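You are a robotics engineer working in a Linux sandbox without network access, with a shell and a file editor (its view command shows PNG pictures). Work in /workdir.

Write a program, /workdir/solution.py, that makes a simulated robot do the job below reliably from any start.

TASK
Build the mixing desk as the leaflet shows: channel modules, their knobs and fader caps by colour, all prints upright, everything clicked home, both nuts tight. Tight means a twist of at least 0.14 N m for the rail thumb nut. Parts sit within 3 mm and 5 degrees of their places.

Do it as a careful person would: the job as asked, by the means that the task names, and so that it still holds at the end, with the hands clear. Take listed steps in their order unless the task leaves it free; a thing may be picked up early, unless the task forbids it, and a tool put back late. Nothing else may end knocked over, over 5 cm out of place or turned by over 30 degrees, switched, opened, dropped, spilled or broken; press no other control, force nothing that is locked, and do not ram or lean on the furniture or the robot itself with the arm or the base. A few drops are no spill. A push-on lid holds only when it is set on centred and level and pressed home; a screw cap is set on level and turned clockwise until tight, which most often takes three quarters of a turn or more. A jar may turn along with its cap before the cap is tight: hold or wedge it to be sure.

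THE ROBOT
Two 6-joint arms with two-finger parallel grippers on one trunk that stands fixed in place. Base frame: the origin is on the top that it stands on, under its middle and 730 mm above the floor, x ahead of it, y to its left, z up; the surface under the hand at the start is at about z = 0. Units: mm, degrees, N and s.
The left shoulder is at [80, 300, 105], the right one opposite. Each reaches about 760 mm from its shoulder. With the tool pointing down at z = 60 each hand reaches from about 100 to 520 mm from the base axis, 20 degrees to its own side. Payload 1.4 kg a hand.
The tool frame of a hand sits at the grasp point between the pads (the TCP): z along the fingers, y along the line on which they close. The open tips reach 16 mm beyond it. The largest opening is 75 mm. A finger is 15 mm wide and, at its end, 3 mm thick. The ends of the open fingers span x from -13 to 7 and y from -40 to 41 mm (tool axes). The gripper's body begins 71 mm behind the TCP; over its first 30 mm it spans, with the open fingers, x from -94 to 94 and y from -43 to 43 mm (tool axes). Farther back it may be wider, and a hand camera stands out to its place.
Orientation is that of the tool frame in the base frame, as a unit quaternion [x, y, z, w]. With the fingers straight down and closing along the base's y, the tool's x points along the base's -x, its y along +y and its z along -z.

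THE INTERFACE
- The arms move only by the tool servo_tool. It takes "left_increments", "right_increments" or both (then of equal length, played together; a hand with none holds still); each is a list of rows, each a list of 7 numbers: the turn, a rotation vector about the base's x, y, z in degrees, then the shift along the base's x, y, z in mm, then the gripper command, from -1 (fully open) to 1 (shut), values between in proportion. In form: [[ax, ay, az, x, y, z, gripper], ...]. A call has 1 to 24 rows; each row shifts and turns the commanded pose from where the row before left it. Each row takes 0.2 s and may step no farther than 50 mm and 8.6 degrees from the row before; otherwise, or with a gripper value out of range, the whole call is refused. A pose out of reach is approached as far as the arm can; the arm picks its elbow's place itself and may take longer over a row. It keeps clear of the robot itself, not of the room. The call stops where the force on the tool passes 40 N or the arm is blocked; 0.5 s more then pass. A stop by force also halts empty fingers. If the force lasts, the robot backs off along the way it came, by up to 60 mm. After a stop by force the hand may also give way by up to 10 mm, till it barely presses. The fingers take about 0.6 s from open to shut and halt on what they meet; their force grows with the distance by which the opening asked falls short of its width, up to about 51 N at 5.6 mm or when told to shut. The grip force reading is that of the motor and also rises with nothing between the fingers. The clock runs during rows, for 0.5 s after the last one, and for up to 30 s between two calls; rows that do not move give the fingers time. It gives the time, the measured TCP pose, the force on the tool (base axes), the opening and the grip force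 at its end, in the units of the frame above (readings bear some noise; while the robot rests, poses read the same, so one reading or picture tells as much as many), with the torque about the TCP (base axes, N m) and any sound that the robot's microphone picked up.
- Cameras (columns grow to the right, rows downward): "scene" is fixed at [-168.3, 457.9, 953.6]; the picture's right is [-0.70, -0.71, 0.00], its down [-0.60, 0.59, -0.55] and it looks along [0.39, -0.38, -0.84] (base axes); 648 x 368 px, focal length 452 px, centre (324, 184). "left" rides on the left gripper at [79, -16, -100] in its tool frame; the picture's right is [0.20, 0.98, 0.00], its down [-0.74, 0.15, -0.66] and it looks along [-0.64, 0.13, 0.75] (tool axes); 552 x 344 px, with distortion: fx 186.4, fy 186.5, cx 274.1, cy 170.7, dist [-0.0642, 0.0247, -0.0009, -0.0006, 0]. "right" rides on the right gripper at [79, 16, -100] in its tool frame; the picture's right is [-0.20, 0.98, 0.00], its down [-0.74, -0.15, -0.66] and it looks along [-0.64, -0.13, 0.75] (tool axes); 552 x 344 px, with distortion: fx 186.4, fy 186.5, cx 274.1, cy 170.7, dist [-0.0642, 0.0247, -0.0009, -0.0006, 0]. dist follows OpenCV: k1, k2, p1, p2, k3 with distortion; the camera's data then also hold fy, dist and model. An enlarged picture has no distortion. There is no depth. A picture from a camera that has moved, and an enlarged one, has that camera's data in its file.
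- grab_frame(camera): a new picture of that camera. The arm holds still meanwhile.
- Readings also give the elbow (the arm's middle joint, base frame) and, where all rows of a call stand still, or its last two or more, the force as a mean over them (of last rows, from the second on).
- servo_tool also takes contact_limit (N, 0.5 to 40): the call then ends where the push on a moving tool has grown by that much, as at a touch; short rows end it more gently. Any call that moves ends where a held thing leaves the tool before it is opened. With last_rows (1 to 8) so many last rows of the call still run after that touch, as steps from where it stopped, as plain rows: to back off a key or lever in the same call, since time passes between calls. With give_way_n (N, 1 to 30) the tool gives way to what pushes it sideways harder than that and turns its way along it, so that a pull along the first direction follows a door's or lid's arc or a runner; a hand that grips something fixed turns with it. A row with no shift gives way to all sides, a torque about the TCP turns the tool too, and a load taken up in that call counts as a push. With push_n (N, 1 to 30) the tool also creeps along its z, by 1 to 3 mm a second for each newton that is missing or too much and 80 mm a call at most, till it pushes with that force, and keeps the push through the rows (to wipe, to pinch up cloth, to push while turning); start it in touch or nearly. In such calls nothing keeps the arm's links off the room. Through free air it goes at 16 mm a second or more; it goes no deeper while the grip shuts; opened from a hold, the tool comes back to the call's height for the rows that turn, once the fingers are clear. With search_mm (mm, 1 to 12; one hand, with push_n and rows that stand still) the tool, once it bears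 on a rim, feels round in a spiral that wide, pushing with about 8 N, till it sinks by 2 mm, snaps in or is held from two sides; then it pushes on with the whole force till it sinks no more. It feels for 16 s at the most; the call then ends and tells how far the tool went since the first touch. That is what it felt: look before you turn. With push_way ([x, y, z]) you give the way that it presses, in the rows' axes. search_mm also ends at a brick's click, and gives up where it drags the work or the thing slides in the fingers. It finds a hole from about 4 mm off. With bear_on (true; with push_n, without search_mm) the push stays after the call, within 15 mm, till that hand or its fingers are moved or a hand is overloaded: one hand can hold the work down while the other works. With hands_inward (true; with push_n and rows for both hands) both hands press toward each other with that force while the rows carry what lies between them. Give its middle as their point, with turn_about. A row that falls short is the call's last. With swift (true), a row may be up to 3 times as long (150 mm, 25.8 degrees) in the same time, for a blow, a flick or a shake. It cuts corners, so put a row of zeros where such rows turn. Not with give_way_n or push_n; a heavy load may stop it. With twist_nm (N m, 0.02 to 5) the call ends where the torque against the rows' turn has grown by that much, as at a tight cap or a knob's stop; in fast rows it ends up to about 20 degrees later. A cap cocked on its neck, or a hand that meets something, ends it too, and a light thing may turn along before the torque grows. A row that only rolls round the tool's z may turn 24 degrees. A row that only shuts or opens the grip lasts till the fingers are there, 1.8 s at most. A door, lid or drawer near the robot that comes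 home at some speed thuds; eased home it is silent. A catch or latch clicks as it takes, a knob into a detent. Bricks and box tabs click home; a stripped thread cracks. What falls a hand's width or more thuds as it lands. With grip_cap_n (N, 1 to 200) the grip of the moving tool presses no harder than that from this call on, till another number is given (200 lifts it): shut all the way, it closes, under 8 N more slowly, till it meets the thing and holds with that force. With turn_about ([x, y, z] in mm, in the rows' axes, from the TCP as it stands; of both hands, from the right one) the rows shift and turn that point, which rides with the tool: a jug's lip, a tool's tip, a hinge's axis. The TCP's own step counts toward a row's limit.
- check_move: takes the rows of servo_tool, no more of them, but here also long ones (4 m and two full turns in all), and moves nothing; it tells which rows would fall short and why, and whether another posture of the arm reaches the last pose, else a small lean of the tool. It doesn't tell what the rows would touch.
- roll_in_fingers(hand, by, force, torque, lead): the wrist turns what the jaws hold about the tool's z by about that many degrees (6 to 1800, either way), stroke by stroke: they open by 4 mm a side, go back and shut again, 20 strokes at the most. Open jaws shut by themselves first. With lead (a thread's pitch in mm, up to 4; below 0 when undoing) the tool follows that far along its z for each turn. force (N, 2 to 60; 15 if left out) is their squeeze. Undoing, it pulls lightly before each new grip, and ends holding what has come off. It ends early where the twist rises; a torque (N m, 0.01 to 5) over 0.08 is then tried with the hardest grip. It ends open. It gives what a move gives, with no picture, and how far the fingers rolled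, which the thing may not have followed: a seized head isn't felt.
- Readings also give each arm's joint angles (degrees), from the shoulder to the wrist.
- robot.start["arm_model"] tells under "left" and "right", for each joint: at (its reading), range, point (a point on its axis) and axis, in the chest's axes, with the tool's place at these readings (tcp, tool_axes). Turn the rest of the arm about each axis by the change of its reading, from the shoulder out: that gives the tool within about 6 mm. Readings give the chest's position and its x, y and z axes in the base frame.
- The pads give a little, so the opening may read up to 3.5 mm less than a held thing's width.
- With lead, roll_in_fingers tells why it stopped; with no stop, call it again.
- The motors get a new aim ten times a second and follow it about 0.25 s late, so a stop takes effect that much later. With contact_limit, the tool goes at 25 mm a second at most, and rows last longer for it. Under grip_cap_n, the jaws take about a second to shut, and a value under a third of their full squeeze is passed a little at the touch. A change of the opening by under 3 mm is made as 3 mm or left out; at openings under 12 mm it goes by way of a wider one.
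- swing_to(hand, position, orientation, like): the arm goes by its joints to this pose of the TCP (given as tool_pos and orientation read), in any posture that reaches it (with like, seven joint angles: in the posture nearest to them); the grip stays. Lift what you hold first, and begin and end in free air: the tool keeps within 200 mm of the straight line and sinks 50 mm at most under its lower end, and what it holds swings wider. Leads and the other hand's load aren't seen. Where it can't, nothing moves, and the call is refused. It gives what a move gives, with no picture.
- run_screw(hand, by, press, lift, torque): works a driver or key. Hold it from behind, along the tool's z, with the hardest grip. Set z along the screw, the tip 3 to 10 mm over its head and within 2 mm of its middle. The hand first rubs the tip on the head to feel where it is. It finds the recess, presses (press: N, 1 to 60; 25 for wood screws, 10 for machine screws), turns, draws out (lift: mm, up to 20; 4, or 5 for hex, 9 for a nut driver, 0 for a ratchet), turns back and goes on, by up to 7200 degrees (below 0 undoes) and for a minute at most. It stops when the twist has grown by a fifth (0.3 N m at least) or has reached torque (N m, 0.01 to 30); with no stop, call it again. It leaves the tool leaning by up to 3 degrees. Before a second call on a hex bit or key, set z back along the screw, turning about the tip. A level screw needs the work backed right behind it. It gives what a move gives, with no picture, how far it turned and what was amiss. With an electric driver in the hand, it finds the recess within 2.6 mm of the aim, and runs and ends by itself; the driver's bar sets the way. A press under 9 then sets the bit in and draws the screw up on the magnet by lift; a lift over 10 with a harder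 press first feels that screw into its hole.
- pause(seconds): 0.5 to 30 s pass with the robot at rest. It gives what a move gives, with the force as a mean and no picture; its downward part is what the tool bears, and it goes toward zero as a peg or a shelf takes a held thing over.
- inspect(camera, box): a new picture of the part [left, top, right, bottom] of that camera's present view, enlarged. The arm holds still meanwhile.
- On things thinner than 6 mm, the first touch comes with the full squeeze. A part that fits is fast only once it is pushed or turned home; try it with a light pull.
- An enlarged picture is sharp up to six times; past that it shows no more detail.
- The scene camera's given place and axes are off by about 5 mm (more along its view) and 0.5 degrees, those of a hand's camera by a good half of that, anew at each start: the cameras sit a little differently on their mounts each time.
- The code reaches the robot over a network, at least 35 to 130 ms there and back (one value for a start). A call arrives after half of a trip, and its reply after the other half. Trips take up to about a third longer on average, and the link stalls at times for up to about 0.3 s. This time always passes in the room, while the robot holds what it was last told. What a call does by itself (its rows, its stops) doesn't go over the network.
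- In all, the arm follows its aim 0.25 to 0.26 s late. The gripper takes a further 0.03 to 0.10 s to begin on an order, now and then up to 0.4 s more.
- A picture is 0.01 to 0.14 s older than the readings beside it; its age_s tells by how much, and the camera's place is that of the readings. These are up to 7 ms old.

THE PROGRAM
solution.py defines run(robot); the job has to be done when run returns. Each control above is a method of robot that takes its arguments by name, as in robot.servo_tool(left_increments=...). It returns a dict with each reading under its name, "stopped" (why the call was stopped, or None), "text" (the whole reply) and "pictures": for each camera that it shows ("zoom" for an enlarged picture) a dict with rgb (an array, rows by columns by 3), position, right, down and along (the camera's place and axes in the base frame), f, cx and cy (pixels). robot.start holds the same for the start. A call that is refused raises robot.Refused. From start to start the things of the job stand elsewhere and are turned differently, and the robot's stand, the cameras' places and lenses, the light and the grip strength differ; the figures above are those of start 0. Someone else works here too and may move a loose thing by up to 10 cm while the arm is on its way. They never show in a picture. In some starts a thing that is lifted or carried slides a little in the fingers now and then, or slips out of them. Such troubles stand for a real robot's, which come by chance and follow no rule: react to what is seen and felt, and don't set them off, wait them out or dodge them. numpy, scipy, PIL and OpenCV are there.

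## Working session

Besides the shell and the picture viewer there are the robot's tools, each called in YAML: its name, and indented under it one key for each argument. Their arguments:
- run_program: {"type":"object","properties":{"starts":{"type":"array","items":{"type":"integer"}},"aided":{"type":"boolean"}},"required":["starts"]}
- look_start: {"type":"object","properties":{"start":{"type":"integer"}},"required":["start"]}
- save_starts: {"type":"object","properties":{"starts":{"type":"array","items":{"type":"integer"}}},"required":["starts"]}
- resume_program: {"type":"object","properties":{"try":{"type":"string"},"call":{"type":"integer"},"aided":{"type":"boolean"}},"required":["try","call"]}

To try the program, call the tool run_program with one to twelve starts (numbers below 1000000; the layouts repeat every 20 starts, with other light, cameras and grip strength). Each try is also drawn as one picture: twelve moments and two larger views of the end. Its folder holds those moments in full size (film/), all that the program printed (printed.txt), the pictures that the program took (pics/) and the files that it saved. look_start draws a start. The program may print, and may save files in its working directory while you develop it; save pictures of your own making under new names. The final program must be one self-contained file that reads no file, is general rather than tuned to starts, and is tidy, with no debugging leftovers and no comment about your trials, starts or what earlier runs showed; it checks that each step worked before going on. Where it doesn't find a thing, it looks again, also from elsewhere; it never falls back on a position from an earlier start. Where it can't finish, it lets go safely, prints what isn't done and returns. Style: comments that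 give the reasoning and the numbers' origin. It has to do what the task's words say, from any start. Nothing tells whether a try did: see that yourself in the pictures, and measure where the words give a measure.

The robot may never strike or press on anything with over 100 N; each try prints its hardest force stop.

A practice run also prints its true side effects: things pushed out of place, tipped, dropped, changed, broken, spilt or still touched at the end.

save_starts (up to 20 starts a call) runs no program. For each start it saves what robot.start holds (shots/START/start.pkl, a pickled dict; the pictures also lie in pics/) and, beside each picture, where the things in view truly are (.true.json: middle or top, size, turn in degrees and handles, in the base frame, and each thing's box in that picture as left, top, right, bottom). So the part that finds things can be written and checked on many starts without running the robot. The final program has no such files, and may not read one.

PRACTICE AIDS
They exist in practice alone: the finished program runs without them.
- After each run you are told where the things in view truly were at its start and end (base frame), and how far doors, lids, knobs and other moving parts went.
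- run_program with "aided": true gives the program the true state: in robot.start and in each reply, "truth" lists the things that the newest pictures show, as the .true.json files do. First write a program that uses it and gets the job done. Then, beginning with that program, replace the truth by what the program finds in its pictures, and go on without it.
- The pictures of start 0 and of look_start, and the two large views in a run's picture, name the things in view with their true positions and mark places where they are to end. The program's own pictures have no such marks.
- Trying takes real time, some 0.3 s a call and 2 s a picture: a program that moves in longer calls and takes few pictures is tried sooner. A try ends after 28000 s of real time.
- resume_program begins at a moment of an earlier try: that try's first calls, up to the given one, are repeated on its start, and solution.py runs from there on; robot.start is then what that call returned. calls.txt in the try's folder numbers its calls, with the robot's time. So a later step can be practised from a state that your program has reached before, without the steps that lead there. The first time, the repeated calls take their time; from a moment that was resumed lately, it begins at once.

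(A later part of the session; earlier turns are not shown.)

```bash
cd /workdir && cat src/10_geometry.py src/20_shapes.py
```

```text
import contextlib
import copy
import functools
import itertools
from collections import namedtuple

import cv2
import numpy as np
from numpy.linalg import inv
from scipy.ndimage import gaussian_filter1d, maximum_filter1d
from scipy.optimize import linprog
from scipy.sparse.csgraph import shortest_path
from scipy.spatial.transform import Rotation


class Setback(Exception):
    """A step did not work; the part has to be looked at and tried anew."""


# --------------------------------------------------------------------------
# Poses: 4 x 4 matrices or arrays of them, in mm and degrees
# --------------------------------------------------------------------------

X, Y, Z = np.eye(3)
HERE = np.eye(4)


def at(*place):
    T = np.eye(4)
    T[:3, 3] = np.hstack(place)
    return T


def turn(axis, angle):
    """A turn about a unit axis; an array of angles gives an array of poses."""
    angle = np.radians(np.asarray(angle, float))[..., None, None]
    x, y, z = axis
    K = np.array([[0, -z, y, 0], [z, 0, -x, 0], [-y, x, 0, 0], [0, 0, 0, 0]])
    return HERE + np.sin(angle) * K + (1 - np.cos(angle)) * (K @ K)


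def place(T):
    return T[..., :3, 3]


def rotvec(T):
    return Rotation.from_matrix(T[..., :3, :3]).as_rotvec(degrees=True)


def apply(T, points):
    turned = np.asarray(points, float) @ T[..., :3, :3].swapaxes(-1, -2)
    return turned + (place(T)[..., None, :] if np.ndim(points) > 1 else place(T))


def nudge(step, pivot=np.zeros(3)):
    """The move that turns by the vector step[:3] about the pivot and shifts by step[3:]."""
    return at(pivot + step[3:]) @ turn(unit(step[:3]), norm(step[:3])) @ at(-pivot)


def step_of(move, pivot):
    """The step for which nudge(step, pivot) is that move."""
    return np.r_[rotvec(move), apply(move, pivot) - pivot]


def norm(v):
    return np.linalg.norm(v, axis=-1)


def unit(v):
    return v / (norm(v)[..., None] + 1e-12)


def dot(a, b):
    return (a * b).sum(-1)


def angle_between(a, b):
    return np.degrees(np.arccos(np.clip(dot(unit(a), unit(b)), -1, 1)))


def swing(a, b):
    """The smallest turn that takes direction a to direction b, as a vector."""
    return unit(np.cross(a, b)) * angle_between(a, b)


# --------------------------------------------------------------------------
# Shapes: a few convex solids and the marks printed on them
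# --------------------------------------------------------------------------

NO_HUE = np.zeros(3)


# The models are true to about 0.2 mm, which is more than a pixel when zoomed in.
ROUGH = 0.2


class Solid:
    """A convex body between two anticlockwise rings of points.

    hue: the paint's colour direction, if it has one. soft: the radius by which
    its edges are rounded beyond the rings. seen: how far its edges can be
    trusted to show in a picture (0: it only hides things and is in the way).
    rough: how far they may stray from the model.
    """

    def __init__(self, lower, upper, hue=NO_HUE, soft=0.0, seen=1.0, rough=ROUGH):
        self.lower, self.upper = np.array(lower, float), np.array(upper, float)
        self.hue, self.soft, self.seen, self.rough = hue, soft, seen, rough
        self.corners = np.vstack([self.lower, self.upper])
        sides = unit(np.cross(np.roll(self.lower, -1, 0) - self.lower, self.upper - self.lower))
        axis = unit(np.cross(self.lower[1] - self.lower[0], self.lower[2] - self.lower[1]))
        self.normals = np.vstack([sides, -axis, axis])
        anchors = np.vstack([self.lower, self.lower[0], self.upper[0]])
        self.offsets = dot(self.normals, anchors) + soft
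        self.centre = self.corners.mean(0)
        self.radius = norm(self.corners - self.centre).max() + soft
        self.hull = self.skin(max(self.radius / 8, 3))

    def edges(self):
        """Each edge's ends, the normals beside it and whether it is a sharp one."""
        n, N = len(self.lower), self.normals
        for i in range(n):
            j = (i + 1) % n
            yield self.lower[i], self.lower[j], N[i], N[n], True
            yield self.upper[i], self.upper[j], N[i], N[n + 1], True
            yield self.lower[j], self.upper[j], N[i], N[j], n <= 8

    def skin(self, pitch):
        """Points all over its surface, about a pitch apart."""
        def between(a, b):
            return np.linspace(a, b, 1 + int(np.ceil(norm(b - a).max() / pitch)))

        outward = [unit(self.normals[:-2] + np.roll(self.normals[:-2], 1, 0)) + n
                   for n in self.normals[-2:]]
        lower, upper = (ring + self.soft * out
                        for ring, out in zip((self.lower, self.upper), outward))
        rings = np.vstack([between(lower, upper), between(lower, lower.mean(0)),
                           between(upper, upper.mean(0))])
        points = np.vstack([*rings, between(rings, np.roll(rings, -1, 1)).reshape(-1, 3)])
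        return points[np.unique(np.floor(points / pitch), axis=0, return_index=True)[1]]

    def gaps(self, points):
        """Distances of points from the solid, never too large; negative inside."""
        return (points @ self.normals.T - self.offsets).max(-1)

    def hides(self, points, eye, margin):
        """Which points the solid, grown by the margin, hides from the eye."""
        start = points @ self.normals.T - self.offsets - margin
        slope = (eye - points) @ self.normals.T
        with np.errstate(divide="ignore", invalid="ignore"):
            t = -start / slope
        enter = np.where(slope < 0, t, 0).max(1)
        leave = np.where(slope >= 0, t, 1).min(1)
        return enter < leave


def rectangle(x, y, z):
    return [(x[0], y[0], z), (x[1], y[0], z), (x[1], y[1], z), (x[0], y[1], z)]


def circle(radius, z, middle=(0, 0), sides=24):
    a = (np.arange(sides) + 0.5) * 2 * np.pi / sides
    return np.c_[middle[0] + radius * np.cos(a), middle[1] + radius * np.sin(a), np.full(sides, z)]


def span(middle, length):
    return middle - length / 2, middle + length / 2


def box(x, y, z, soft=0.0, **looks):
    x, y, z = ((low + soft, high - soft) for low, high in (x, y, z))
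    return Solid(rectangle(x, y, z[0]), rectangle(x, y, z[1]), soft=soft, **looks)


def drum(radii, z, middle=(0, 0), sides=24, **looks):
    return Solid(*(circle(r, height, middle, sides) for r, height in zip(radii, z)), **looks)


# A flat mark: its anticlockwise outline, the hue inside it less the hue outside,
# whether it is lighter (1) or darker (-1) than its ground, and how well it shows.
Mark = namedtuple("Mark", "outline hue light seen", defaults=(NO_HUE, 0, 1))


class Shape:
    """Solids and marks, with points spread along all their edges.

    mirrors: whether its flanks mirror the table, so that only its top shows well.
    """

    def __init__(self, solids, marks=(), pitch=2.0, mirrors=False, centre=None):
        self.solids, self.marks, self.mirrors = solids, marks, mirrors
        rows = []

        def spread_along(a, b, *features):
            count = max(1, round(norm(b - a) / pitch))
            for t in (np.arange(count) + 0.5) / count:
                rows.append((a + t * (b - a), unit(b - a), norm(b - a) / count, *features))

        for index, s in enumerate(solids):
            for a, b, n1, n2, sharp in s.edges():
                spread_along(a, b, n1, n2, unit(n1 + n2), sharp and s.soft < 1, s.hue, 0,
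                             s.soft, s.seen, s.rough, index)
        for mark in marks:
            ring = np.array(mark.outline, float)
            face = unit(np.cross(ring[1] - ring[0], ring[2] - ring[1]))
            for a, b in zip(ring, np.roll(ring, -1, 0)):
                spread_along(a, b, face, face, unit(np.cross(b - a, face)), True, mark.hue,
                             mark.light, 0, mark.seen, ROUGH, -1)
        (self.points, self.along, self.length, self.n1, self.n2, self.out, self.sharp, self.hue,
         self.light, self.soft, self.seen, self.rough, self.owner) = map(np.array, zip(*rows))
        self.corners = np.vstack([s.corners for s in solids])
        self.balls = np.array([[*s.centre, s.radius] for s in solids])
        self.centre = solids[0].centre if centre is None else centre
        self.radius = max(norm(s.corners - self.centre).max() + s.soft for s in solids)

    def hides(self, points, eye, margin, owner=-1):
        """Which points it hides from the eye; a solid does not hide its own edges."""
        hidden = np.zeros(len(points), bool)
        to_solids = self.balls[:, :3] - eye
        passes = (dot(to_solids, to_solids) - (unit(points - eye) @ to_solids.T) ** 2
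                  < (self.balls[:, 3] + abs(margin)) ** 2)
        for index in np.flatnonzero(passes.any(0)):
            near = passes[:, index] & ~hidden & (owner != index)
            hidden[near] = self.solids[index].hides(points[near], eye, margin)
        return hidden

    def gaps(self, points):
        return np.min([s.gaps(points) for s in self.solids], 0)


# --------------------------------------------------------------------------
# The kit. Sizes were measured in enlarged pictures. All places are given from
# the middle of the desk's top: x to the rear, y to the left, z up. A part's
# frame lies in the middle of the face that it sits on and has these axes once
# the part is fitted with its print upright.
# --------------------------------------------------------------------------

def hue_of(*rgb):
    return unit(np.array(rgb) - np.mean(rgb))


PAINTS = {"red": hue_of(200, 45, 45), "yellow": hue_of(235, 200, 40),
          "green": hue_of(50, 160, 80), "blue": hue_of(45, 95, 200)}
WOOD, ORANGE = hue_of(215, 170, 115), hue_of(230, 120, 30)

BOARD, TABLE = -38.0, -48.0
SLOT_PITCH = 52.0
SLOTS = {colour: (-36.0, 113.0 - SLOT_PITCH * i) for i, colour in enumerate(PAINTS)}
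STUDS, STUD_HEIGHT = ((36.8, 87.1), (36.8, -16.9)), 40.3
BATTERY_SLOT, METER_SLOT, AERIAL_SOCKET = (84.9, 31.1), (70.9, -104.0), (85.0, 119.0)
BATTERY_SEAT = (85.5, 31.8)
MASTER_SHAFT, PHONES_SHAFT = (-61.2, -106.8), (3.6, -106.8)
MODULE_HEIGHT, TAB_HEIGHT, GAIN_X, FADER_X = 19.7, 7.6, 34.2, -27.7
CARD_DEPTH, PLUG_DEPTH, SHAFT_HEIGHT, TANG_HEIGHT, RAIL_HEIGHT = 11.0, 12.9, 12.3, 10.2, 20.0
KNOB_GAP, CAP_GAP = 1.5, 1.0
AERIAL_BLOCK, BLOCK_TOP, RACK_TOP = (24.5, -319.4), BOARD + 17, BOARD + 13


def patch(middle, size, z, hue=NO_HUE, light=0):
    return Mark(rectangle(span(middle[0], size[0]), span(middle[1], size[1]), z), hue, light)


def strokes(z, width, *lines, hue=NO_HUE):
    """Dark print: each line is given as x, y, x, y, ... of its corners."""
    marks = []
    for line in lines:
        corners = np.c_[np.reshape(line, (-1, 2)), np.full(len(line) // 2, z)]
        for a, b in zip(corners, corners[1:]):
            side = width / 2 * unit(np.cross(Z, b - a))
            marks.append(Mark([a - side, b - side, b + side, a + side], hue, -1))
    return marks


def bore(radius, z, middle=(0, 0), seen=1):
    """The mouth of a hole: on the underside at z = 0, else on top."""
    return Mark(circle(radius, z, middle)[::1 if z else -1], light=-1, seen=seen)


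def card(x=span(0, 1.6), y=span(0, 1.6)):
    """The circuit card under a part, which plugs into a slot of the desk."""
    return box(x, y, (-CARD_DEPTH, 0), seen=0.3)


def shaft(middle, z):
    """A potentiometer's shaft with the flat hexagonal nut at its foot."""
    return [drum((5.8, 5.8), (z, z + 1), middle, 6, seen=0),
            drum((3, 3), (z + 1, z + SHAFT_HEIGHT), middle, 12)]


def desk_shape():
    solids = [box((-110.6, 108.5), (-142, 142), (BOARD, 0), seen=0.3)]
    for y in ((142.7, 152), (-150.9, -140.2)):
        solids.append(box((-112.5, 108.5), y, (BOARD, 1.3), 1.5, hue=WOOD, seen=0.3))
    solids += [drum((2.8, 2.8), (0, STUD_HEIGHT), middle, 12) for middle in STUDS]
    solids += shaft(MASTER_SHAFT, 0) + shaft(PHONES_SHAFT, 0)
    marks = [patch((-103.4, SLOTS[c][1]), (12.4, 35.4), 0, PAINTS[c]) for c in PAINTS]
    frames = [(middle, (77.7, 10.2)) for middle in SLOTS.values()]
    for middle, size in frames + [(BATTERY_SLOT, (10.2, 48)), (METER_SLOT, (36.2, 10.2))]:
        marks += [patch(middle, size, 0, light=1),
                  patch(middle, np.subtract(size, 6.4), 0, light=-1)]
    marks += [Mark(circle(6.9, 0.5, AERIAL_SOCKET), light=1), bore(3.4, 0.5, AERIAL_SOCKET)]
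    return Shape(solids, marks, 3)


def board_shape():
    """The board that the desk is fixed to, with the aerial's block and the racks' bars."""
    solids = [box((-166.7, 344), (-348.6, 399), (TABLE, BOARD)),
              box(*(span(middle, 28) for middle in AERIAL_BLOCK), (BOARD, BLOCK_TOP))]
    bars = [(-9, 10, (176, 402)), (90.7, 10, (176, 402)),
            (91.3, 7, (-340, -281)), (114.8, 7, (-340, -281))]
    solids += [box(span(x, width), y, (BOARD, RACK_TOP)) for x, width, y in bars]
    solids += [box((82, 128), span(y, 7), (BOARD, RACK_TOP)) for y in (-225, -189)]
    return Shape(solids, pitch=6)


def print_on(colour):
    """Hue and lightness of the print: black on yellow, white on the rest."""
    return (NO_HUE, -1) if colour == "yellow" else (-PAINTS[colour], 1)


def module_shape(colour):
    top = MODULE_HEIGHT
    solids = [box((-60, 60), (-17.3, 17.3), (0, top), 0.99, hue=PAINTS[colour]),
              box((60, 82), (-12, 12), (0, TAB_HEIGHT)), card(x=(-35, 35)),
              box(span(FADER_X, 7.8), (-1.05, 1.05), (top, top + TANG_HEIGHT))]
    marks = [patch((-23.8, 0), (55.5, 2.9), top, light=-1)]
    marks += [patch((-50.6 + 6.63 * k, y), (0.8, 5.6), top, *print_on(colour))
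              for k in range(9) for y in (-8.9, 8.9)]
    return Shape(solids + shaft((GAIN_X, 0), top), marks, 3)


def rail_shape():
    holes = [bore(3.9, z, (0, y), seen=3) for z in (0, RAIL_HEIGHT) for y in (-52, 52)]
    return Shape([box((-9, 9), (-98, 98), (0, RAIL_HEIGHT))], holes, 3, mirrors=True)


def nut_shape():
    """A knurled drum on a narrower collar."""
    solids = [drum((10.9, 10.9), (3.9, 14.4)), drum((7, 7), (0, 3.9), seen=0.3)]
    return Shape(solids, [bore(3.2, 15), bore(3.2, 0)])


def knob_shape(radii, height, disc, hue=NO_HUE):
    """A fluted cone with a metal disc on top and the bore beneath."""
    marks = [Mark(circle(disc, height), -hue, 1), bore(3.1, 0)]
    return Shape([drum(radii, (0, height - 0.7), hue=hue)], marks)


def master_shape():
    """All mirror, with flutes 1 mm deep. The rim of its disc is lost in any glare."""
    marks = [Mark(circle(13.6, 20), seen=0.15), bore(3.1, 0)]
    return Shape([drum((17.2, 16), (0, 19.3), rough=0.5)], marks, mirrors=True)


def cap_shape(colour):
    body = box((-11.8, 11.8), (-7.8, 7.8), (0, 16), 1.5, hue=PAINTS[colour])
    slot = Mark(rectangle(span(0, 9), span(0, 2.8), 0)[::-1], light=-1)
    return Shape([body], [patch((0, 0), (2.3, 14.1), 16, *print_on(colour)), slot], 1.5)


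def battery_shape():
    """Its marks are the straight strokes of the word BATTERY."""
    stems = [(0.9, y, 9.3, y) for y in (26.4, 7.9, 0.7, -4.3, -12.4)]
    bars = [(8.6, 11.4, 8.6, -10), (5.1, -5.2, 5.1, -9.8), (1.6, -5.2, 1.6, -10)]
    word = strokes(26, 1.6, *stems, *bars, (0.9, 18.2, 9.3, 15.1, 0.9, 11.9),
                   (0.9, -22.8, 4.3, -22.8), (9.3, -19.7, 4.3, -22.8, 9.3, -25.9))
    body = box((-16.9, 16.9), (-35, 35), (0, 26), 2, hue=ORANGE)
    return Shape([body, card(y=(-20.5, 6.5)), card(y=(9.5, 20.5))], word)


def meter_shape():
    """Its marks are the face, the scale with its red end, the needle and the letters VU."""
    marks = [patch((0, 0), (31.5, 45.1), 22, light=1),
             *strokes(22, 0.9, (1.3, 18, 5.5, 12, 7.8, 5.5, 8.4, 0, 7.3, -7.5),
                      (3.2, 17.2, -13.8, 4.2)),
             *strokes(22, 1.7, (7.3, -7.5, 5, -13, 1.4, -17.6), hue=PAINTS["red"]),
             *strokes(22, 1.2, (-5.8, 5.6, -11.8, 3.3, -5.8, 1),
                      (-5.8, -0.7, -11.2, -0.7, -11.2, -4.8, -5.8, -4.8))]
    return Shape([box((-19, 19), (-26, 26), (0, 22), 1.5), card(x=(-14.5, 14.5))], marks)


def aerial_shape():
    """The black rod, its collar and the plug with its chamfer."""
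    solids = [drum((6.4, 4.3), (16.3, 78.1)), drum((6.45, 6.45), (0, 16.3)),
              drum((3.15, 3.15), (1.1 - PLUG_DEPTH, 0), sides=12),
              drum((1.8, 3.15), (-PLUG_DEPTH, 1.1 - PLUG_DEPTH), sides=12)]
    return Shape(solids, centre=33 * Z)
```

```bash
cd /workdir && cat src/55_blobs.py src/60_planner.py
```

```text
# --------------------------------------------------------------------------
# Searching for parts
# --------------------------------------------------------------------------

# middle: a point at the height of the board that lines up with it; way: its long axis.
Blob = namedtuple("Blob", "tone middle way radius")
# One search after another: how far round the likeliest place, and whether it is thorough.
SEARCHES = ((160, False), (160, True), (2000, True))


def blobs(view, wanted, thorough):
    """Patches of paint, then clusters of edges, that no known thing explains.

    wanted tells which points of the table are of interest. A thorough search
    also looks at what lies on top of known things.
    """
    rows, columns = np.indices(view.size[::-1])
    ground = at_height(view.eye, view.rays(np.c_[columns.ravel(), rows.ravel()]), BOARD)
    ground = ground.reshape(view.rgb.shape)
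    free, lines = wanted(ground), np.zeros(ground.shape[:2], np.uint8)
    for shape, T in view.blockers:
        if shape is FURNITURE or thorough and shape.marks:
            edges = view.edges(shape, T)
            half = edges.across[:, ::-1] * (1, -1) * (norm(edges.gain) * edges.length / 2)[:, None]
            ends = np.stack([edges.pixel - half, edges.pixel + half], 1)
            cv2.polylines(lines, np.rint(ends).astype(np.int32), False, 1, 7)
        else:
            # The robot's own parts are modelled more roughly than the kit.
            margin = disc(3 if shape.marks else 9)
            free &= cv2.dilate(view.covered((s, T) for s in shape.solids), margin) == 0
    masks = {tone: mask & free for tone, mask in view.tones.items()}
    change = np.stack([cv2.Sobel(view.rgb, -1, k, 1 - k) / 8 for k in (0, 1)], -1)
    strength = norm(change).max(-1) / (cv2.blur(view.rgb.mean(-1), (7, 7)) + 20)
    masks[None] = (strength > 1.2 * CLEAR_EDGE) & free & (lines == 0)
    found = []
    for tone, mask in masks.items():
        mask = cv2.morphologyEx(mask.view(np.uint8), cv2.MORPH_CLOSE, disc(2 if tone else 4))
        count, labels = cv2.connectedComponents(cv2.morphologyEx(mask, cv2.MORPH_OPEN, disc(1)))
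        for label in range(1, count):
            points = ground[labels == label][:, :2].astype(np.float32)
            middle, sides, angle = cv2.minAreaRect(points)
            if len(points) >= 15 and min(sides) > 5 and max(sides) > 9:
                found.append(Blob(tone, np.r_[middle, BOARD], angle + 90 * (sides[1] > sides[0]),
                                  np.hypot(*sides) / 2))
    return found


def could_be(part, blob):
    """Whether paint and size allow it. Seen from above, a knob shows hardly any paint."""
    size = blob.radius / part.shape.radius
    if blob.tone:
        return blob.tone == part.tone and 0.35 < size < 2.2
    return ((part.tone not in TONES or isinstance(part, Knob))
            and (0.15 if part.long else 0.5) < size < 2.5)


def guesses(part, blob, view, floor, turns):
    """Poses in which the part, in one of these turns from upright, would make that blob."""
    axis = np.ptp(part.shape.corners, axis=0).argmax()
    ray, poses = unit(blob.middle - view.eye), []
    # Only a piece of a long part may have shown.
    slack = max(part.shape.radius - 15 - blob.radius, 0) * part.long
    shifts = np.linspace(-slack, slack, 1 + 2 * int(slack / 20 + 0.7)) * (slack > 6)
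    for R, yaw in itertools.product(turns, range(0, 360, 180 if part.long else 30)):
        R = turn(Z, blob.way - 90 * axis + yaw) @ R
        if all(abs(R - seen @ part.same).max((1, 2)).min() > 0.2 for seen in poses):
            poses.append(R)
    for R, shift in itertools.product(poses, shifts):
        rise = apply(part.lying(R, np.zeros(3)), part.shape.centre)[2]
        # Near the board's edge it may lie on either level.
        for ground in {floor.ground(view.eye + 7 * aside, ray, rise) for aside in (X, Y, -X, -Y)}:
            middle = at_height(view.eye, ray, ground + rise) + shift * turn(Z, blob.way)[:3, 0]
            yield part.lying(R, np.r_[middle[:2], ground])


def best_fit(part, view, poses):
    """Search roughly from each pose, then fit from the four that promise most."""
    spread, rough = leeway(1.5 + 130 / part.shape.radius, 2.5 + part.shape.radius / 16), []
    for T in poses:
        edges, pivot = view.edges(part.shape, T), apply(T, part.shape.centre)
        if len(edges.pixel) >= 12:
            z, share = search(view, edges, pivot, spread)
            rough.append(((share - 0.2) * edges.weight @ edges.length, nudge(spread @ z, pivot) @ T))
    rough.sort(key=lambda guess: -guess[0])
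    fits = [part.marked_down(view, fit([(part.shape, T)], view, spread / 2)) for _, T in rough[:4]]
    return max(fits, key=merit, default=None)


def recognise(view, blob, parts, floor, thorough):
    """The part that explains the blob best, with its fit. Upright is tried first, then the
    other ways to lie, and for painted parts or in a thorough search also leaning ones.
    A long part cannot lean far, and its outline would not tell by how much."""
    leaning = [turn(axis, angle) for axis in (X, Y) for angle in range(30, 360, 30)
               if blob.tone or thorough]
    stages = (lambda part: part.rests[:part.holder is None], lambda part: part.rests[1:],
              lambda part: leaning if part.shape.radius < 44 else [])
    found = []
    for stage in stages:
        for part in {id(p.shape): p for p in parts[::-1] if could_be(p, blob)}.values():
            best = best_fit(part, view, guesses(part, blob, view, floor, stage(part)))
            if (best and part.credible(view, best, 0.7) and part.wears_its_tone(view, best.T)
                    and weakest_side(view, part.shape, best.T) > 0.42):
                found.append((merit(best), part, best))
        if any(best.score > part.least_score + 0.1 for _, part, best in found):
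            break
    return max(found, key=lambda entry: entry[0], default=(0, None, None))[1:]


class Scout(Bench):
    """Finds the loose parts."""

    def missing(self):
        return [part for part in self.parts if part.T is None]

    def identify(self, arm, view, thorough):
        """Enlarge all that a wide view does not explain and try the missing parts on it.
        Only a thorough search looks on the desk, or for a part outside its holder."""
        def enlarged(point, radius):
            return arm.look(self.things(), point, radius + 15)

        for part in self.missing():
            if part.holder is not None and view.shows_well(place(part.holder)[None] + 20 * Z)[0]:
                zoom = enlarged(apply(part.holder, part.shape.centre), part.shape.radius)
                self.note(arm, part, zoom, fit([(part.shape, part.holder)], zoom, leeway(1, 1.5)),
                          view)
        for blob in blobs(view, self.in_reach, thorough):
            parts = [part for part in self.missing()
                     if could_be(part, blob) and (thorough or part.holder is None)]
            ray = unit(blob.middle - view.eye)
            middle = at_height(view.eye, ray, self.floor.ground(view.eye, ray, 8) + 8)
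            if (view.hidden(middle[None])[0] or norm(middle - view.eye) > 450
                    or middle[2] > 0 and not thorough):
                continue
            picture = view
            part, found = recognise(view, blob, [p for p in parts if p.long], self.floor, thorough)
            short = [p for p in parts if not p.long]
            if short and not part:
                picture = enlarged(middle, max(blob.radius, *(p.shape.radius for p in short)))
                part, found = recognise(picture, blob, short, self.floor, thorough)
            if part:
                self.note(arm, part, picture, found, view)

    def note(self, arm, part, picture, found, view):
        """Take down a part found in a picture, and strike it off the wide view."""
        if part.credible(picture, found, 0.7):
            part.adopt(picture, found, self.floor)
        if part.T is not None and (picture is view or not picture.inside(
                picture.project(apply(part.T, part.shape.corners))).all()):
            self.inspect(arm, part)
        if part.T is not None and self.clashes(part):
            part.forget()
        if part.T is not None:
            view.blockers.append((part.shape, part.T))

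    def clashes(self, part):
        """Whether a sighting would put it well inside another thing."""
        points = apply(part.T, part.skin)
        return any((shape.gaps(apply(inv(T), points)) < -4).mean() > 0.15
                   for shape, T in [(DESK, self.desk), *self.placed(but=part)])

    def survey(self, wanted, centre, size, searches=SEARCHES):
        """Search about a rectangle till the wanted parts are found."""
        def found():
            # A false sighting would keep the true part from being looked for, or hide another.
            for part in self.parts:
                self.confirm(part)
            return set(wanted).isdisjoint(self.missing())

        for margin, thorough in searches:
            for arm, view in self.sweep(centre, size, margin):
                self.identify(arm, view, thorough)
                if set(wanted).isdisjoint(self.missing()) and found():
                    return
            if found():
                return

    def inspect(self, arm, part):
        """Look at a part from where the arm is; forget its place if it is not there."""
        view = arm.look(self.things(but=part), part.middle, part.shape.radius + 12)
        if not part.study(view, self.floor):
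            part.forget()
        return part.T is not None

    def confirm(self, part, views=0):
        """Look at a loose part from so many new sides, and on till it is sure."""
        def elsewhere(q, eyes):
            aside = eyes - part.middle
            apart = [angle_between(aside[:, :2], bearing) for bearing in part.bearings]
            return ((angle_between(aside, Z) - 45) / 12) ** 2 - np.min(apart or [0], 0) / 25

        while part.T is not None and not part.seated and (views > 0 or not part.sure):
            arm, views = self.visit(part.middle, elsewhere, 220, but=part), views - 1
            part.bearings.append(place(arm.camera(arm.q))[:2] - part.middle[:2] if arm else X[:2])
            if arm:
                self.inspect(arm, part)

    def find(self, part):
        """Know where a part is and which way round."""
        self.confirm(part)
        if part.T is None:
            self.survey([part], part.last_seen, (100, 100))
        if part.T is None:
            # It may have been taken for another part of its colour.
            for other in self.parts:
                if other.tone == part.tone and not other.seated:
                    other.forget()
            raise Setback("it is not to be found")


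# --------------------------------------------------------------------------
# Choosing how to hold a part, and where to put it down for a better hold
# --------------------------------------------------------------------------

# Each open finger stands so far off the part. The hand comes in and leaves along its
# fingers by BACK.
FINGER_GAP, BACK = 4.5, 35.0

# Putting a part down on the way costs this much, and as much more each further time.
LAYOVER = 3
# The cost taken for a lie from which no hold leads straight to the seat.
DEAD_END = 18

# Millimetres and degrees kept in hand, since it is not known how a part will sit in the
# fingers, and even less how it will lie once it has been put down.
RESERVE, LYING_RESERVE = 1.5, 4.0

# Shutting fingers turn a part square to them from this far off (degrees); to come in so
# far askew they open by that much more (mm).
SKEW, SKEW_ROOM = 25, 7

# direct: whether it leads straight to the seat. skew: by how much the tool is off square.
Plan = namedtuple("Plan", "cost arm tool width direct skew room", defaults=(False, HERE, 0))
NO_PLAN = Plan(np.inf, None, None, None)


def open_for(width):
    return np.minimum(np.rint(width + 2 * FINGER_GAP), WIDEST)


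def way_out(part, holds):
    """How far the hand has to draw back till its tips have left the part."""
    return np.maximum(BACK, TIP + 8 - apply(inv(holds), part.shape.corners)[..., 2].min(-1))


def backed(tools, by):
    moved = tools.copy()
    moved[..., :3, 3] -= np.asarray(by)[..., None] * tools[..., :3, 2]
    return moved


class Planner(Scout):
    """Costs are on one scale: 1 is as bad as a hand that leans by 30 degrees."""

    def posture_cost(self, arm, tools, *others, reserve=RESERVE):
        """The cost of tool poses, if the arm reaches them and the others that go with them."""
        q = np.array([arm.joints(T) for T in (tools, *others)])
        spare, lean = spare_range(q).min(0), angle_between(tools[..., :3, 2], -Z)
        # A stretched elbow turns far for a small step outwards.
        cost = ((lean / 30) ** 2 + (np.maximum(8 - spare, 0) / 6) ** 2
                + (np.maximum(60 - q[..., 2].min(0), 0) / 20) ** 2)
        return np.where((spare > reserve) & (lean < 68 - reserve), cost, np.inf)

    def crowding(self, arm, room, tools, widths, reserve=RESERVE):
        """The cost of how near the open hand comes to other things."""
        gaps, openings = np.zeros(len(tools)), open_for(widths)
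        for opening in np.unique(openings):
            these = openings == opening
            gaps[these] = arm.clearance(room, arm.joints(tools[these]),
                                        hand_balls(opening, arm.sign))
        return np.where(gaps > reserve - 2, (np.maximum(8 - gaps, 0) / 4) ** 2, np.inf)

    def site(self, arm, room, part, T, holds, toll, reserve=RESERVE):
        """For each hold, the least cost of having the part at T, and the tool's pose for it.

        There the hand comes and goes both empty and, from above, with the part.
        """
        tools = T @ np.array(part.same)[:, None] @ holds.T
        away = backed(tools, way_out(part, holds.T))
        raised = at(0, 0, part.lift) @ tools
        cost = toll + self.posture_cost(arm, tools, away, raised, reserve=reserve)
        # The clearance takes longest, so only the easiest postures are tried for it.
        order = np.argsort(cost, None)[:np.isfinite(cost).sum()]
        result = np.full(cost.shape, np.inf)
        for batch in np.array_split(order, range(150, len(order), 150)):
            k = np.unravel_index(batch, cost.shape)
            result[k] = cost[k] + np.maximum(*(
                self.crowding(arm, room, T[k], holds.width[k[1]], reserve) for T in (tools, away)))
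            if len(batch) and cost[k][-1] > result.min() + 4:
                break
        turns = result.argmin(0), np.arange(len(holds.T))
        return result[turns], tools[turns]

    def seating(self, arm, room, part, holds, reserve=RESERVE):
        """The same for its seat. There a leaning hand pushes less truly, and the camera should
        have a quarter of the desk in the half of its picture that the hand leaves free."""
        tools = part.goal @ np.array(part.same)[:, None] @ holds.T
        x, y, z = np.moveaxis(apply(inv(tools @ arm.mount) @ self.desk, DESK_TOP[::7]), -1, 0)
        shown = ((abs(x) < 1.3 * z) & (-0.9 * z < y) & (y < 0.2 * z)).mean(-1)
        steep = np.maximum(angle_between(tools[..., :3, 2], -Z) - 30, 0)
        toll = 2 * np.maximum(1 - 4 * shown, 0) + (steep / 13) ** 2
        return self.site(arm, room, part, part.goal, holds, toll, reserve)

    def direct(self, part, T, rooms, seatings, reserve=RESERVE):
        """The best way to take the part from a pose straight to its seat."""
        plans = []
        for arm, room, toll in zip(self.arms, rooms, seatings):
            cost, tools = self.site(arm, room, part, T, part.holds, toll, reserve)
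            k = cost.argmin()
            plans.append(Plan(cost[k], arm, tools[k], part.holds.width[k], True))
        return min(plans, key=lambda plan: plan.cost)

    def attitudes(self, arm, part, hold, width):
        """For each rest, the best way to let go of it: cost, rest, and the tool's pose with
        the part's middle over the origin and all just clear of the plane z = 0."""
        hand = hand_balls(open_for(width), arm.sign)
        for rest in part.rests[not part.stands:]:
            options = []
            for same, lean in itertools.product(part.same, range(0, part.lean + 1, 8)):
                T = part.lying(rest @ same, np.zeros(3))
                middle = apply(T, part.shape.centre)
                upright = swing((T @ hold)[:3, 2], -Z)
                if norm(upright) - lean > 64:
                    continue
                leaned = nudge(np.r_[unit(upright) * min(lean, norm(upright)), 0, 0, 0], middle) @ T
                rise = max(1 - apply(leaned, part.skin)[:, 2].min(),
                           2 - (apply(leaned @ hold, hand[:, :3])[:, 2] - hand[:, 3]).min())
                options.append(((max(norm(upright) - lean, 0) / 35) ** 2 + (lean / 20) ** 2
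                                + (rise / 6) ** 2, T, at(0, 0, rise) @ leaned @ hold))
            if options:
                yield min(options, key=lambda option: option[0])

    def onward(self, part, lying, moves, seatings):
        """For each move of a lying part, about what it would then cost to take it to its seat."""
        tools, costs = lying @ np.array(part.same)[:, None] @ part.holds.T, []
        for arm, toll in zip(self.arms, seatings):
            rating = toll + (angle_between(tools[..., :3, 2], -Z) / 25) ** 2
            k = np.unravel_index(np.argsort(rating, None)[:36:3], rating.shape)
            costs.append(toll[k[1]] + self.posture_cost(arm, moves[:, None] @ tools[k],
                                                        reserve=LYING_RESERVE))
        return np.hstack(costs).min(1)

    def spots(self, arm, room, part, lying, tool, width, seatings):
        """Free, flat places to let go in that attitude, as costs and moves from the origin.
        Those come first from which the way on is easy."""
        points = np.mgrid[-280:120:25, -560:561:25, :1].reshape(3, -1).T.astype(float)
        points[:, 2] = room.height_at(points)
        points = points[(points[:, 2] <= BOARD + 1) & (room.gaps(points + 16 * Z, np.zeros(1)) > 24)]
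        moves = np.array([at(point) for point in points])[:, None] @ turn(Z, np.arange(0, 360, 30))
        moves = moves.reshape(-1, 4, 4)
        tools = moves @ tool
        cost = self.posture_cost(arm, tools, backed(tools, BACK), at(0, 0, part.lift) @ tools)
        cost += ((norm((place(moves) - place(arm.stand))[:, :2]) - 330) / 200) ** 2
        best = np.argsort(cost)[:min(np.isfinite(cost).sum(), 1200)]
        onward = np.minimum(self.onward(part, lying, moves[best], seatings), DEAD_END)
        # Leave room for the fingers all round, and for a part that tumbles or rolls.
        outline = apply(lying, part.skin)[::5] * (1, 1, 0)
        outline = np.vstack([outline, outline + 14 * unit(outline)])
        for k in best[np.argsort(cost[best] + onward)]:
            if np.ptp(room.height_at(apply(moves[k], outline))) < 1:
                crowding = self.crowding(arm, room, tools[k][None], np.array([width]))[0]
                if np.isfinite(crowding):
                    yield cost[k] + crowding / 4, moves[k]

    def layover(self, arm, part, hold, width, rooms, seatings):
        """Where to put down a part so held that the next hold serves better."""
        room, best = rooms[self.arms.index(arm)], NO_PLAN
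        for cost, lying, tool in sorted(self.attitudes(arm, part, hold, width), key=lambda a: a[0]):
            cost += LAYOVER * (part.layovers + 1)
            spots = self.spots(arm, room, part, lying, tool, width, seatings)
            for more, move in itertools.islice(spots, 0, 16 * (cost < best.cost), 5):
                # Failing a way on to the seat, a lie nearer to upright is a gain.
                if cost + more < best.cost:
                    onward = self.direct(part, move @ lying, rooms, seatings, LYING_RESERVE).cost
                    onward = min(onward, DEAD_END + angle_between(lying[:3, 2], Z) / 6)
                    if cost + more + onward < best.cost:
                        best = Plan(cost + more + onward, arm, move @ tool, width)
        return best

    def outlook(self, part, whim):
        """Each arm's room, and its costs of seating the part by each hold. With a whim, chance
        has a say, so that a hold that has failed is not chosen again and again."""
        rooms = [self.room(arm, but=part) for arm in self.arms]
        return rooms, [self.seating(arm, room, part, part.holds)[0] + part.holds.cost
                       + whim * self.chance.exponential(1, len(part.holds.T))
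                       for arm, room in zip(self.arms, rooms)]

    def askew(self, part, rooms):
        """The last resort: a hold anywhere on the faces that can be pinched, and not square."""
        chance, holds, skews = self.chance, [], []
        for k in chance.integers(len(part.pinches), size=6000):
            middle, axis, width, cost = part.pinches[k]
            aside = np.cross(axis, chance.normal(0, part.shape.radius / 4, 3))
            pads = middle + aside + np.outer((-1, 1), axis) * (width / 2 - 2.5)
            hold = pinching(middle + aside, axis, chance.uniform(0, 360), chance.choice((0, 180)), 2)
            off = chance.uniform(-SKEW, SKEW, 3) * (1, 0, 1) * chance.uniform()
            skew = nudge(np.r_[off, 0, 0, 0], (TIP - 2) * Z)
            if (part.shape.gaps(pads).max() < -2 and part.clears(hold, width + 2) > -0.5
                    and part.clears(hold @ skew, open_for(width + SKEW_ROOM)) > 2):
                holds.append((hold @ skew, width + SKEW_ROOM, cost / 3 + (norm(off) / 12) ** 2))
                skews.append(skew)
        if not holds:
            return NO_PLAN
        holds, plans = Holds(*map(np.array, zip(*holds))), []
        for arm, room in zip(self.arms, rooms):
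            cost, tools = self.site(arm, room, part, part.T, holds, holds.cost)
            k = cost.argmin()
            plans.append(Plan(cost[k], arm, tools[k], holds.width[k] - SKEW_ROOM, False, skews[k],
                              SKEW_ROOM))
        return min(plans, key=lambda plan: plan.cost)

    def choose(self, part, whim):
        """The arm and the tool's pose to pick the part up with."""
        rooms, seatings = self.outlook(part, whim)
        best, holds = self.direct(part, part.T, rooms, seatings), part.holds
        if best.cost < LAYOVER * (part.layovers + 1) + 2:
            return best
        offers = []
        for arm, room in zip(self.arms, rooms):
            toll = holds.cost + whim * self.chance.exponential(1, len(holds.T))
            cost, tools = self.site(arm, room, part, part.T, holds, toll)
            for k in np.argsort(cost)[:min(24, np.isfinite(cost).sum())]:
                # A first, quick rating: by how far from upright the part would then lie.
                gains = [more + angle_between(lying[:3, 2], Z) / 15
                         for more, lying, _ in self.attitudes(arm, part, holds.T[k], holds.width[k])]
                offers.append((cost[k] + min(gains, default=np.inf), cost[k], arm, tools[k], k))
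        for _, cost, arm, tool, k in sorted(offers, key=lambda offer: offer[0])[:3]:
            cost += self.layover(arm, part, holds.T[k], holds.width[k], rooms, seatings).cost
            if cost < best.cost:
                best = Plan(cost, arm, tool, holds.width[k])
        if not np.isfinite(best.cost):
            best = self.askew(part, rooms)
        if not np.isfinite(best.cost):
            raise Setback("no hand can get at it")
        return best
```

```bash
cd /workdir && cat src/70_job.py
```

```text
# --------------------------------------------------------------------------
# Picking, fitting and putting down
# --------------------------------------------------------------------------

# How far a part may sit off its expected place in the fingers (tool axes): as it is
# taken, and once that has been seen.
SNUG, FIRM = leeway((1, 2, 1), (1, 0.8, 1)), leeway(0.3, 0.15)
# PROBE gets a part past the chamfer of its hole. PULL is well short of the desk's weight.
PROBE, PULL = 12.0, 12.0
# Far from the desk the table may be so much higher than it is reckoned to be.
UNEVEN = 5.0
# A part is lined up this far above its seat's rim.
HOVER = 3.0
# How often a part is set on before it is put down and taken anew.
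TRIES = 8
# The twist (N m) to give a nut. The job asks for 0.14, friction adds up to 0.1 to the
# reading, and the fingers would slip at 0.5. It grows by 0.04 in a step of a stroke.
WRENCH, STROKE_STEP = 0.3, 12
# How often a part is taken up before the job is given up.
GOES = 20


def likeliest(misses):
    """How far off its place in the pictures a hole most likely is, given where it is not.

    The pictures err by about 0.8 mm, and a hole catches what comes within 1.2 mm.
    """
    holes = 0.8 * CHANCE[:, :2]

    def caught(points):
        return np.exp(-(norm(holes[:, None] - points) / 1.2) ** 2)

    odds = np.prod(1 - 0.9 * caught(np.reshape(misses, (-1, 2))), axis=1)
    return holes[(odds @ caught(holes)).argmax()]


class Job(Planner):
    """Builds the desk. While a part is held, self.arm is the arm that holds it."""

    def __init__(self, robot):
        super().__init__(robot, kit())
        self.arm = self.width = self.held = self.doubt = self.clicks = self.lifted = None

    def pick(self, part, whim):
        """Look at the part from just above, since it may have been moved, and take it."""
        for _ in range(3):
            plan, before = self.choose(part, whim), part.T
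            arm, tool = plan.arm, plan.tool
            arm.span = open_for(plan.width + plan.room)
            self.go(arm, arm.joints(backed(tool, way_out(part, inv(before) @ tool))))
            if not self.inspect(arm, part):
                raise Setback("it is no longer where it was")
            step = step_of(part.T @ inv(before), part.middle)
            if norm(step[:3]) < 6 and norm(step[3:]) < 9:
                break
        else:
            raise Setback("its place stays unclear")
        tool = part.T @ inv(before) @ tool
        self.reach(arm, tool, way_out(part, inv(part.T) @ tool))
        # The fingers will push the part to their middle and turn it square to them.
        taken = inv(arm.tool) @ part.T
        self.held = plan.skew @ at(0, place(inv(tool) @ part.T)[1] - place(taken)[1], 0) @ taken
        self.arm, self.width, self.clicks, self.lifted = arm, plan.width, arm.clicks, False
        self.doubt = (SNUG * (3 if plan.room else 1)) ** 2
        arm.grip(0)
        self.check_grip()
        self.lifted = True
        arm.lower(-part.lift)
        self.look_at_load(part)
        return plan.direct

    def reach(self, arm, tool, distance):
        """Come in along the fingers, lined up before their tips pass the part."""
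        arm.settle(backed(tool, distance - 3), 2.0)
        arm.glide(backed(tool, UNEVEN))
        arm.settle(tool, 1.2)

    def check_grip(self):
        # The pads give, so that the opening reads up to 3.5 mm less than the width.
        if not -4 < self.arm.opening - self.width < 2.5:
            raise Setback("it is not between the fingers as it should be")

    def fit_load(self, part, view):
        """Fits of the held part: about where it was in the fingers, and as if it had slid.

        A picture cannot tell a slide along its line of sight from a small part's blur,
        so slides are taken to go mostly downwards, and to stay between the pads.
        """
        self.check_grip()
        tool, aside = self.arm.tool, part.shape.radius / 10
        axes, down = np.kron(np.eye(2), tool[:3, :3]), part.slip * np.r_[0, 0, 0, tool[2, :3] * (X + Z)]
        sliding = leeway((2, 10, 2), (aside, 0.8, aside)) ** 2 + np.outer(down, down)
        fits = [fit([(part.shape, tool @ self.held)], view, axes @ np.linalg.cholesky(doubt))
                for doubt in (self.doubt + FIRM ** 2, sliding)]
        return [found._replace(T=inv(tool) @ found.T, covariance=axes.T @ found.covariance @ axes)
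                for found in fits]

    def look_at_load(self, part):
        """See from close by how the part sits in the fingers."""
        arm = self.arm
        view = arm.look(self.things(but=part), apply(arm.tool @ self.held, part.shape.centre),
                        part.shape.radius + 15)
        firm, slid = self.fit_load(part, view)
        found = slid if slid.score > firm.score + 0.1 and merit(slid) > merit(firm) else firm
        if found.score < part.least_score - 0.15:
            raise Setback("it is not to be seen between the fingers")
        self.held, self.doubt = found.T, found.covariance
        arm.load = balls(apply(self.held, part.skin[::3]), 2)

    def look_at_desk(self, arm, view):
        """Fit the desk. Where it shows poorly, the calibration has to do."""
        near, far = (self.fit_desk(view, spread) for spread in (arm.spread(), leeway(1.5, 5)))
        desk = far if far.score > max(near.score + 0.05, 0.6) else near
        if desk.score > 0.4:
            return desk
        # Chance alone meets up to a third of the edges.
        if desk.score < 0.33 and desk.length > 600:
            raise Setback("the desk is not where it was")
        return desk._replace(T=HERE, information=np.zeros((6, 6)))

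    def locate(self, part):
        """Where the held part is on the desk. The picture that shows the desk is too coarse
        for a knob or cap over its own colour, so it is only asked whether the part has slid."""
        arm = self.arm
        view = arm.look([], apply(arm.tool @ self.held, part.shape.centre), 75)
        firm, slid = self.fit_load(part, view)
        if firm.score < max(slid.score - 0.08, part.least_score - 0.15):
            self.look_at_load(part)
        part.T = arm.tool @ self.held
        arm.anchor(view, self.look_at_desk(arm, view))
        return arm.tool @ self.held

    def set_on(self, part, seat):
        """Line the part up above a seat by pictures, then move it just past the rim.

        Each move errs by about 0.6 mm and the seats forgive about 1.4 mm, so
        there is no use in lining up more finely than to a millimetre.
        """
        above = at(0, 0, part.entry + HOVER) @ seat
        for round_ in range(8):
            T = self.locate(part)
            if self.arm.force[2] > 2 * TOUCH:
                raise Setback("it meets something above its seat")
            off = apply(T, part.feet) - apply(above, part.feet)
            if (norm(off[:, :2]).max() < 0.9 + 0.05 * round_ and abs(off[:, 2] - 1).max() < 3
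                    and angle_between(T[:3, 2], Z) < 1.5):
                break
            self.arm.glide(above @ inv(self.held), gain=0.9)
        self.arm.glide(at(0, 0, -HOVER - 2) @ above @ inv(self.held), gain=0.9)

    @property
    def clicked(self):
        return self.arm.clicks > self.clicks

    def touch(self, limit=TOUCH):
        """Go down in short steps till the part pushes back."""
        for _ in range(50):
            if self.clicked or self.arm.force[2] > limit:
                break
            self.arm.lower(min(1.5 + (limit - self.arm.force[2]) / 4, 5))

    def press(self, part, limit):
        """Press straight down over its feet, harder step by step, till it clicks. Friction
        may swallow a good deal of the force asked for, so it is the reading that counts."""
        asked = max(self.arm.force[2], TOUCH)
        while not self.clicked and self.arm.force[2] < limit - 1.5 and asked < 1.5 * limit + 6:
            asked += np.clip(limit + 1 - self.arm.force[2], 2.5, 5)
            self.arm.bear(asked, apply(self.held, part.feet).mean(0))

    def draw_out(self, by):
        """Lift the part off or out of its seat, without pulling the desk along."""
        arm, goal = self.arm, at(0, 0, by) @ self.arm.tool
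        arm.relax()
        for _ in range(int(by / 3) + 3):
            left = place(goal)[2] - place(arm.tool)[2]
            if left < 1.5:
                break
            arm.lower(-min(left, 6))
            if arm.force[2] < -PULL:
                arm.relax()
                raise Setback("it is stuck")

    def touched(self, rise, part):
        """A rim of known height shows the part to be so much higher than it seemed. That tells
        its distance from the camera, which the pictures leave in doubt."""
        step, self.doubt = heighten(self.doubt + FIRM ** 2, self.arm.tool[2, :3], rise, 0.6)
        self.held = nudge(step, apply(self.held, part.shape.centre)) @ self.held

    def insert(self, part, seat):
        """Feel the part into its seat; a push fit is then pushed on till it clicks."""
        rim, misses, jams = place(seat)[2] + part.entry, [], 0
        while len(misses) < TRIES and jams < 2:
            self.set_on(part, at(likeliest(misses), 0) @ seat)
            self.touch()
            self.press(part, min(PROBE, part.push))
            if self.clicked:
                return
            T = self.locate(part)
            misses.append((place(T) - place(seat))[:2])
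            depth = rim - place(T)[2]
            # On the rim it may seem up to 4 mm deep, by its chamfer and the picture's error.
            if depth > min(0.4 * (part.entry - part.thread), 4.5):
                self.press(part, part.push)
                if self.clicked or not part.push:
                    return
            if depth < 0.55 * part.entry:
                self.touched(depth, part)
            else:
                jams += 1
            self.draw_out(rim + HOVER + 2 - place(self.arm.tool @ self.held)[2])
        raise Setback("it does not go in")

    def let_go(self, part):
        """Open and draw back along the fingers."""
        arm, part.T = self.arm, self.arm.tool @ self.held
        self.arm, arm.load = None, arm.load[:0]
        arm.grip(open_for(self.width))
        arm.glide(backed(arm.tool, way_out(part, inv(self.held))))

    def find_on_desk(self, arm, part):
        """Fit a part that should be in its seat, against the desk in the same picture."""
        view = arm.look([], part.middle, 75)
        desk = self.look_at_desk(arm, view)
        others = [(shape, desk.T @ T) for shape, T in self.things(but=part)]
        found = fit([(part.shape, desk.T @ part.T)], view.behind(others), leeway(2, 1.5))
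        arm.anchor(view, desk)
        return found._replace(T=inv(desk.T) @ found.T)

    def near_seat(self, arm, part, rise=0):
        """Whether a picture shows it in its seat, or up to a rise above, as well as the job asks."""
        found = self.find_on_desk(arm, part)
        off = apply(found.T, part.shape.centre) - apply(part.seat, part.shape.centre)
        return (found.score > part.least_score - 0.15 and norm(off[:2]) < 2.5
                and -3 < off[2] < 2 + rise and angle_between(found.T[:3, 2], Z) < 5)

    def seat(self, part, tool):
        arm, seat = self.arm, part.seat @ inv(part.goal) @ tool @ self.held
        self.go(arm, arm.joints(at(0, 0, part.lift - 3) @ tool), but=part)
        try:
            self.insert(part, seat)
        finally:
            # Only the click tells that a push fit is home; no picture is fine enough.
            part.seated = part.done = bool(part.push) and self.clicked
        arm.relax()
        self.let_go(part)
        part.T = at(0, 0, part.thread) @ seat
        if not (part.done or self.near_seat(arm, part, part.thread)):
            raise Setback("it does not sit in its seat")
        part.seated, part.done = True, not part.thread

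    def put_down(self, part, tool):
        arm = self.arm
        self.go(arm, arm.joints(at(0, 0, part.lift) @ tool), but=part)
        arm.glide(at(0, 0, UNEVEN) @ tool)
        self.touch(TOUCH - 2)
        arm.relax()
        arm.lower(-1)
        self.let_go(part)
        part.forget(nearby=True)
        part.layovers += 1

    def carry(self, part, direct, whim=0):
        """Take the held part to its seat, or to a place where it can be held better."""
        arm, hold = self.arm, inv(self.held)
        cost, tools = self.seating(arm, self.room(arm, but=part), part,
                                   Holds(hold[None], np.array([self.width]), None), reserve=0)
        if not (direct and np.isfinite(cost[0])):
            detour = self.layover(arm, part, hold, self.width, *self.outlook(part, 0))
            if detour.cost < cost[0] + whim:
                return self.put_down(part, detour.tool)
        if not np.isfinite(cost[0] + whim):
            raise Setback("there is no place to take it to")
        self.seat(part, tools[0])

    # The nuts

    def stroke(self, part):
        """The arm and the tool's poses for the longest easy clockwise turn of a nut."""
        holds = part.holds.T[part.holds.cost == 0]
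        # Held at this height, the pads are on the knurl all the way down the thread.
        tools = at(0, 0, 2.5) @ part.seat @ turn(Z, np.arange(0, -360, -STROKE_STEP)) @ holds[:, None]
        offers = []
        for arm in self.arms:
            cost = self.posture_cost(arm, tools)
            able = np.isfinite(cost)
            cost[able] += self.crowding(arm, self.room(arm, but=part), tools[able],
                                        np.full(able.sum(), part.holds.width[0]))
            way_in = self.posture_cost(arm, backed(tools, BACK))
            for hold, first in np.argwhere(np.isfinite(way_in)):
                run = np.roll(np.arange(cost.shape[1]), -first)
                run = run[:np.argmin(np.r_[cost[hold, run] < 4, False])]
                if len(run) > 3:
                    offers.append((len(run) - 2 * cost[hold, run].mean(), arm, tools[hold, run]))
        if not offers:
            raise Setback("no hand can turn it")
        return max(offers, key=lambda offer: offer[0])[1:]

    def wind(self, arm, path):
        """Turn through joint angles; from where the twist rises go on in short steps, reading
        it at rest. Returns whether it has reached WRENCH."""
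        with contextlib.suppress(Setback):
            arm.play(path, swift=True, twist_nm=0.15)
        left = path[np.argmin(norm(path - arm.q)) + 1:]
        for q in left:
            if arm.torque[2] > WRENCH or norm(arm.force) > 20:
                break
            arm.play([q], rest=3, swift=True)
        return arm.torque[2] > WRENCH

    def tighten(self, part):
        """Run a nut down its thread stroke by stroke, till it is tight on the rail."""
        arm, tools = self.stroke(part)
        opening = open_for(part.holds.width[0])
        arm.span = opening
        self.go(arm, arm.joints(backed(tools[0], BACK)))
        if not self.near_seat(arm, part, part.thread):
            part.seated = False
            raise Setback("it is not on its stud")
        self.reach(arm, tools[0], BACK)
        # Sinking by more than the pitch gives a light push, so that the thread takes.
        sunk = tools.copy()
        sunk[:, 2, 3] -= np.linspace(1, 2.5, len(tools))
        forth, back = arm.joints(sunk), arm.joints(tools[::-1])
        # The stop on twist goes by the first row's turn, which must not be a stray one.
        arm.play(back[-1:])
        tight = False
        # The thread is some seven turns long.
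        for _ in range(10 * 360 // (STROKE_STEP * (len(tools) - 1))):
            arm.grip(0)
            tight = arm.opening > 15 and self.wind(arm, forth)
            arm.grip(opening)
            arm.play(back[np.argmin(norm(back - arm.q)):], swift=True)
            if tight:
                break
        arm.glide(backed(tools[0], BACK))
        part.T = part.seat if tight else part.T
        part.done = tight and self.near_seat(arm, part)
        if not part.done:
            raise Setback("it does not come tight on the rail")

    # The whole job

    def rescue(self, part):
        """Get rid of what is held without dropping it: on a free spot if the arm can get
        there, else where it is."""
        arm = self.arm
        if arm.opening > 4 and self.lifted and not part.seated:
            with contextlib.suppress(Setback):
                self.draw_out(place(part.goal)[2] + part.lift - place(arm.tool @ self.held)[2])
                return self.carry(part, False, np.inf)
        stranded = self.arm and arm.opening > 4 and not part.seated
        with contextlib.suppress(Setback):
            if stranded:
                self.touch(TOUCH - 2)
        with contextlib.suppress(Setback):
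            if self.arm:
                arm.relax()
                self.let_go(part)
        self.arm, arm.load = None, arm.load[:0]
        if stranded:
            part.suppose(part.T)
        elif not part.seated:
            part.forget()

    def recover(self, part):
        """After a setback: empty the hand, draw it back, and look whether the desk is still
        in its place."""
        if self.arm:
            self.rescue(part)
        elif not part.seated:
            part.forget(nearby=True)
        for arm in self.arms:
            if not self.parked(arm) and place(arm.tool)[2] < 60:
                with contextlib.suppress(Setback):
                    arm.grip(max(arm.span, arm.opening + 6))
                    arm.glide(backed(arm.tool, 20))
        self.check_desk()

    def fit_part(self, part, whim):
        """One go at a part."""
        if not part.seated:
            self.find(part)
            if whim:
                # What seems to be in the way may have been moved, or misread.
                for near in [p for p in self.parts if p.T is not None and not p.seated
                             and norm(p.middle - part.middle) < 80]:
                    self.confirm(near, 1)
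                self.find(part)
            self.carry(part, self.pick(part, whim))
        if part.seated and not part.done:
            self.tighten(part)

    def build(self):
        self.find_desk()
        for arm in self.arms:
            self.calibrate(arm)
        self.survey(self.parts, np.zeros(3), (300, 600), SEARCHES[:2])
        self.assemble()

    def assemble(self):
        for part in self.parts:
            setbacks = 0
            for _ in range(GOES):
                if part.done:
                    break
                try:
                    self.fit_part(part, 0.7 * max(setbacks - 1, 0))
                # A ValueError comes of a fit with too few edges to go by.
                except (Setback, ValueError) as why:
                    print(f"{part.name}: {why}")
                    setbacks += 1
                    self.recover(part)
            if not part.done:
                raise Setback(f"the {part.name} could not be fitted")
            self.furnish()


def run(robot):
    job = Job(robot)
    try:
        job.build()
    except Setback as why:
        print(f"Giving up: {why}")
    for arm in job.arms:
        with contextlib.suppress(Setback):
            job.park(arm)
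    left = [part.name for part in job.parts if not part.done]
    print(f"Not done: {', '.join(left)}" if left else "The desk is built.")
```

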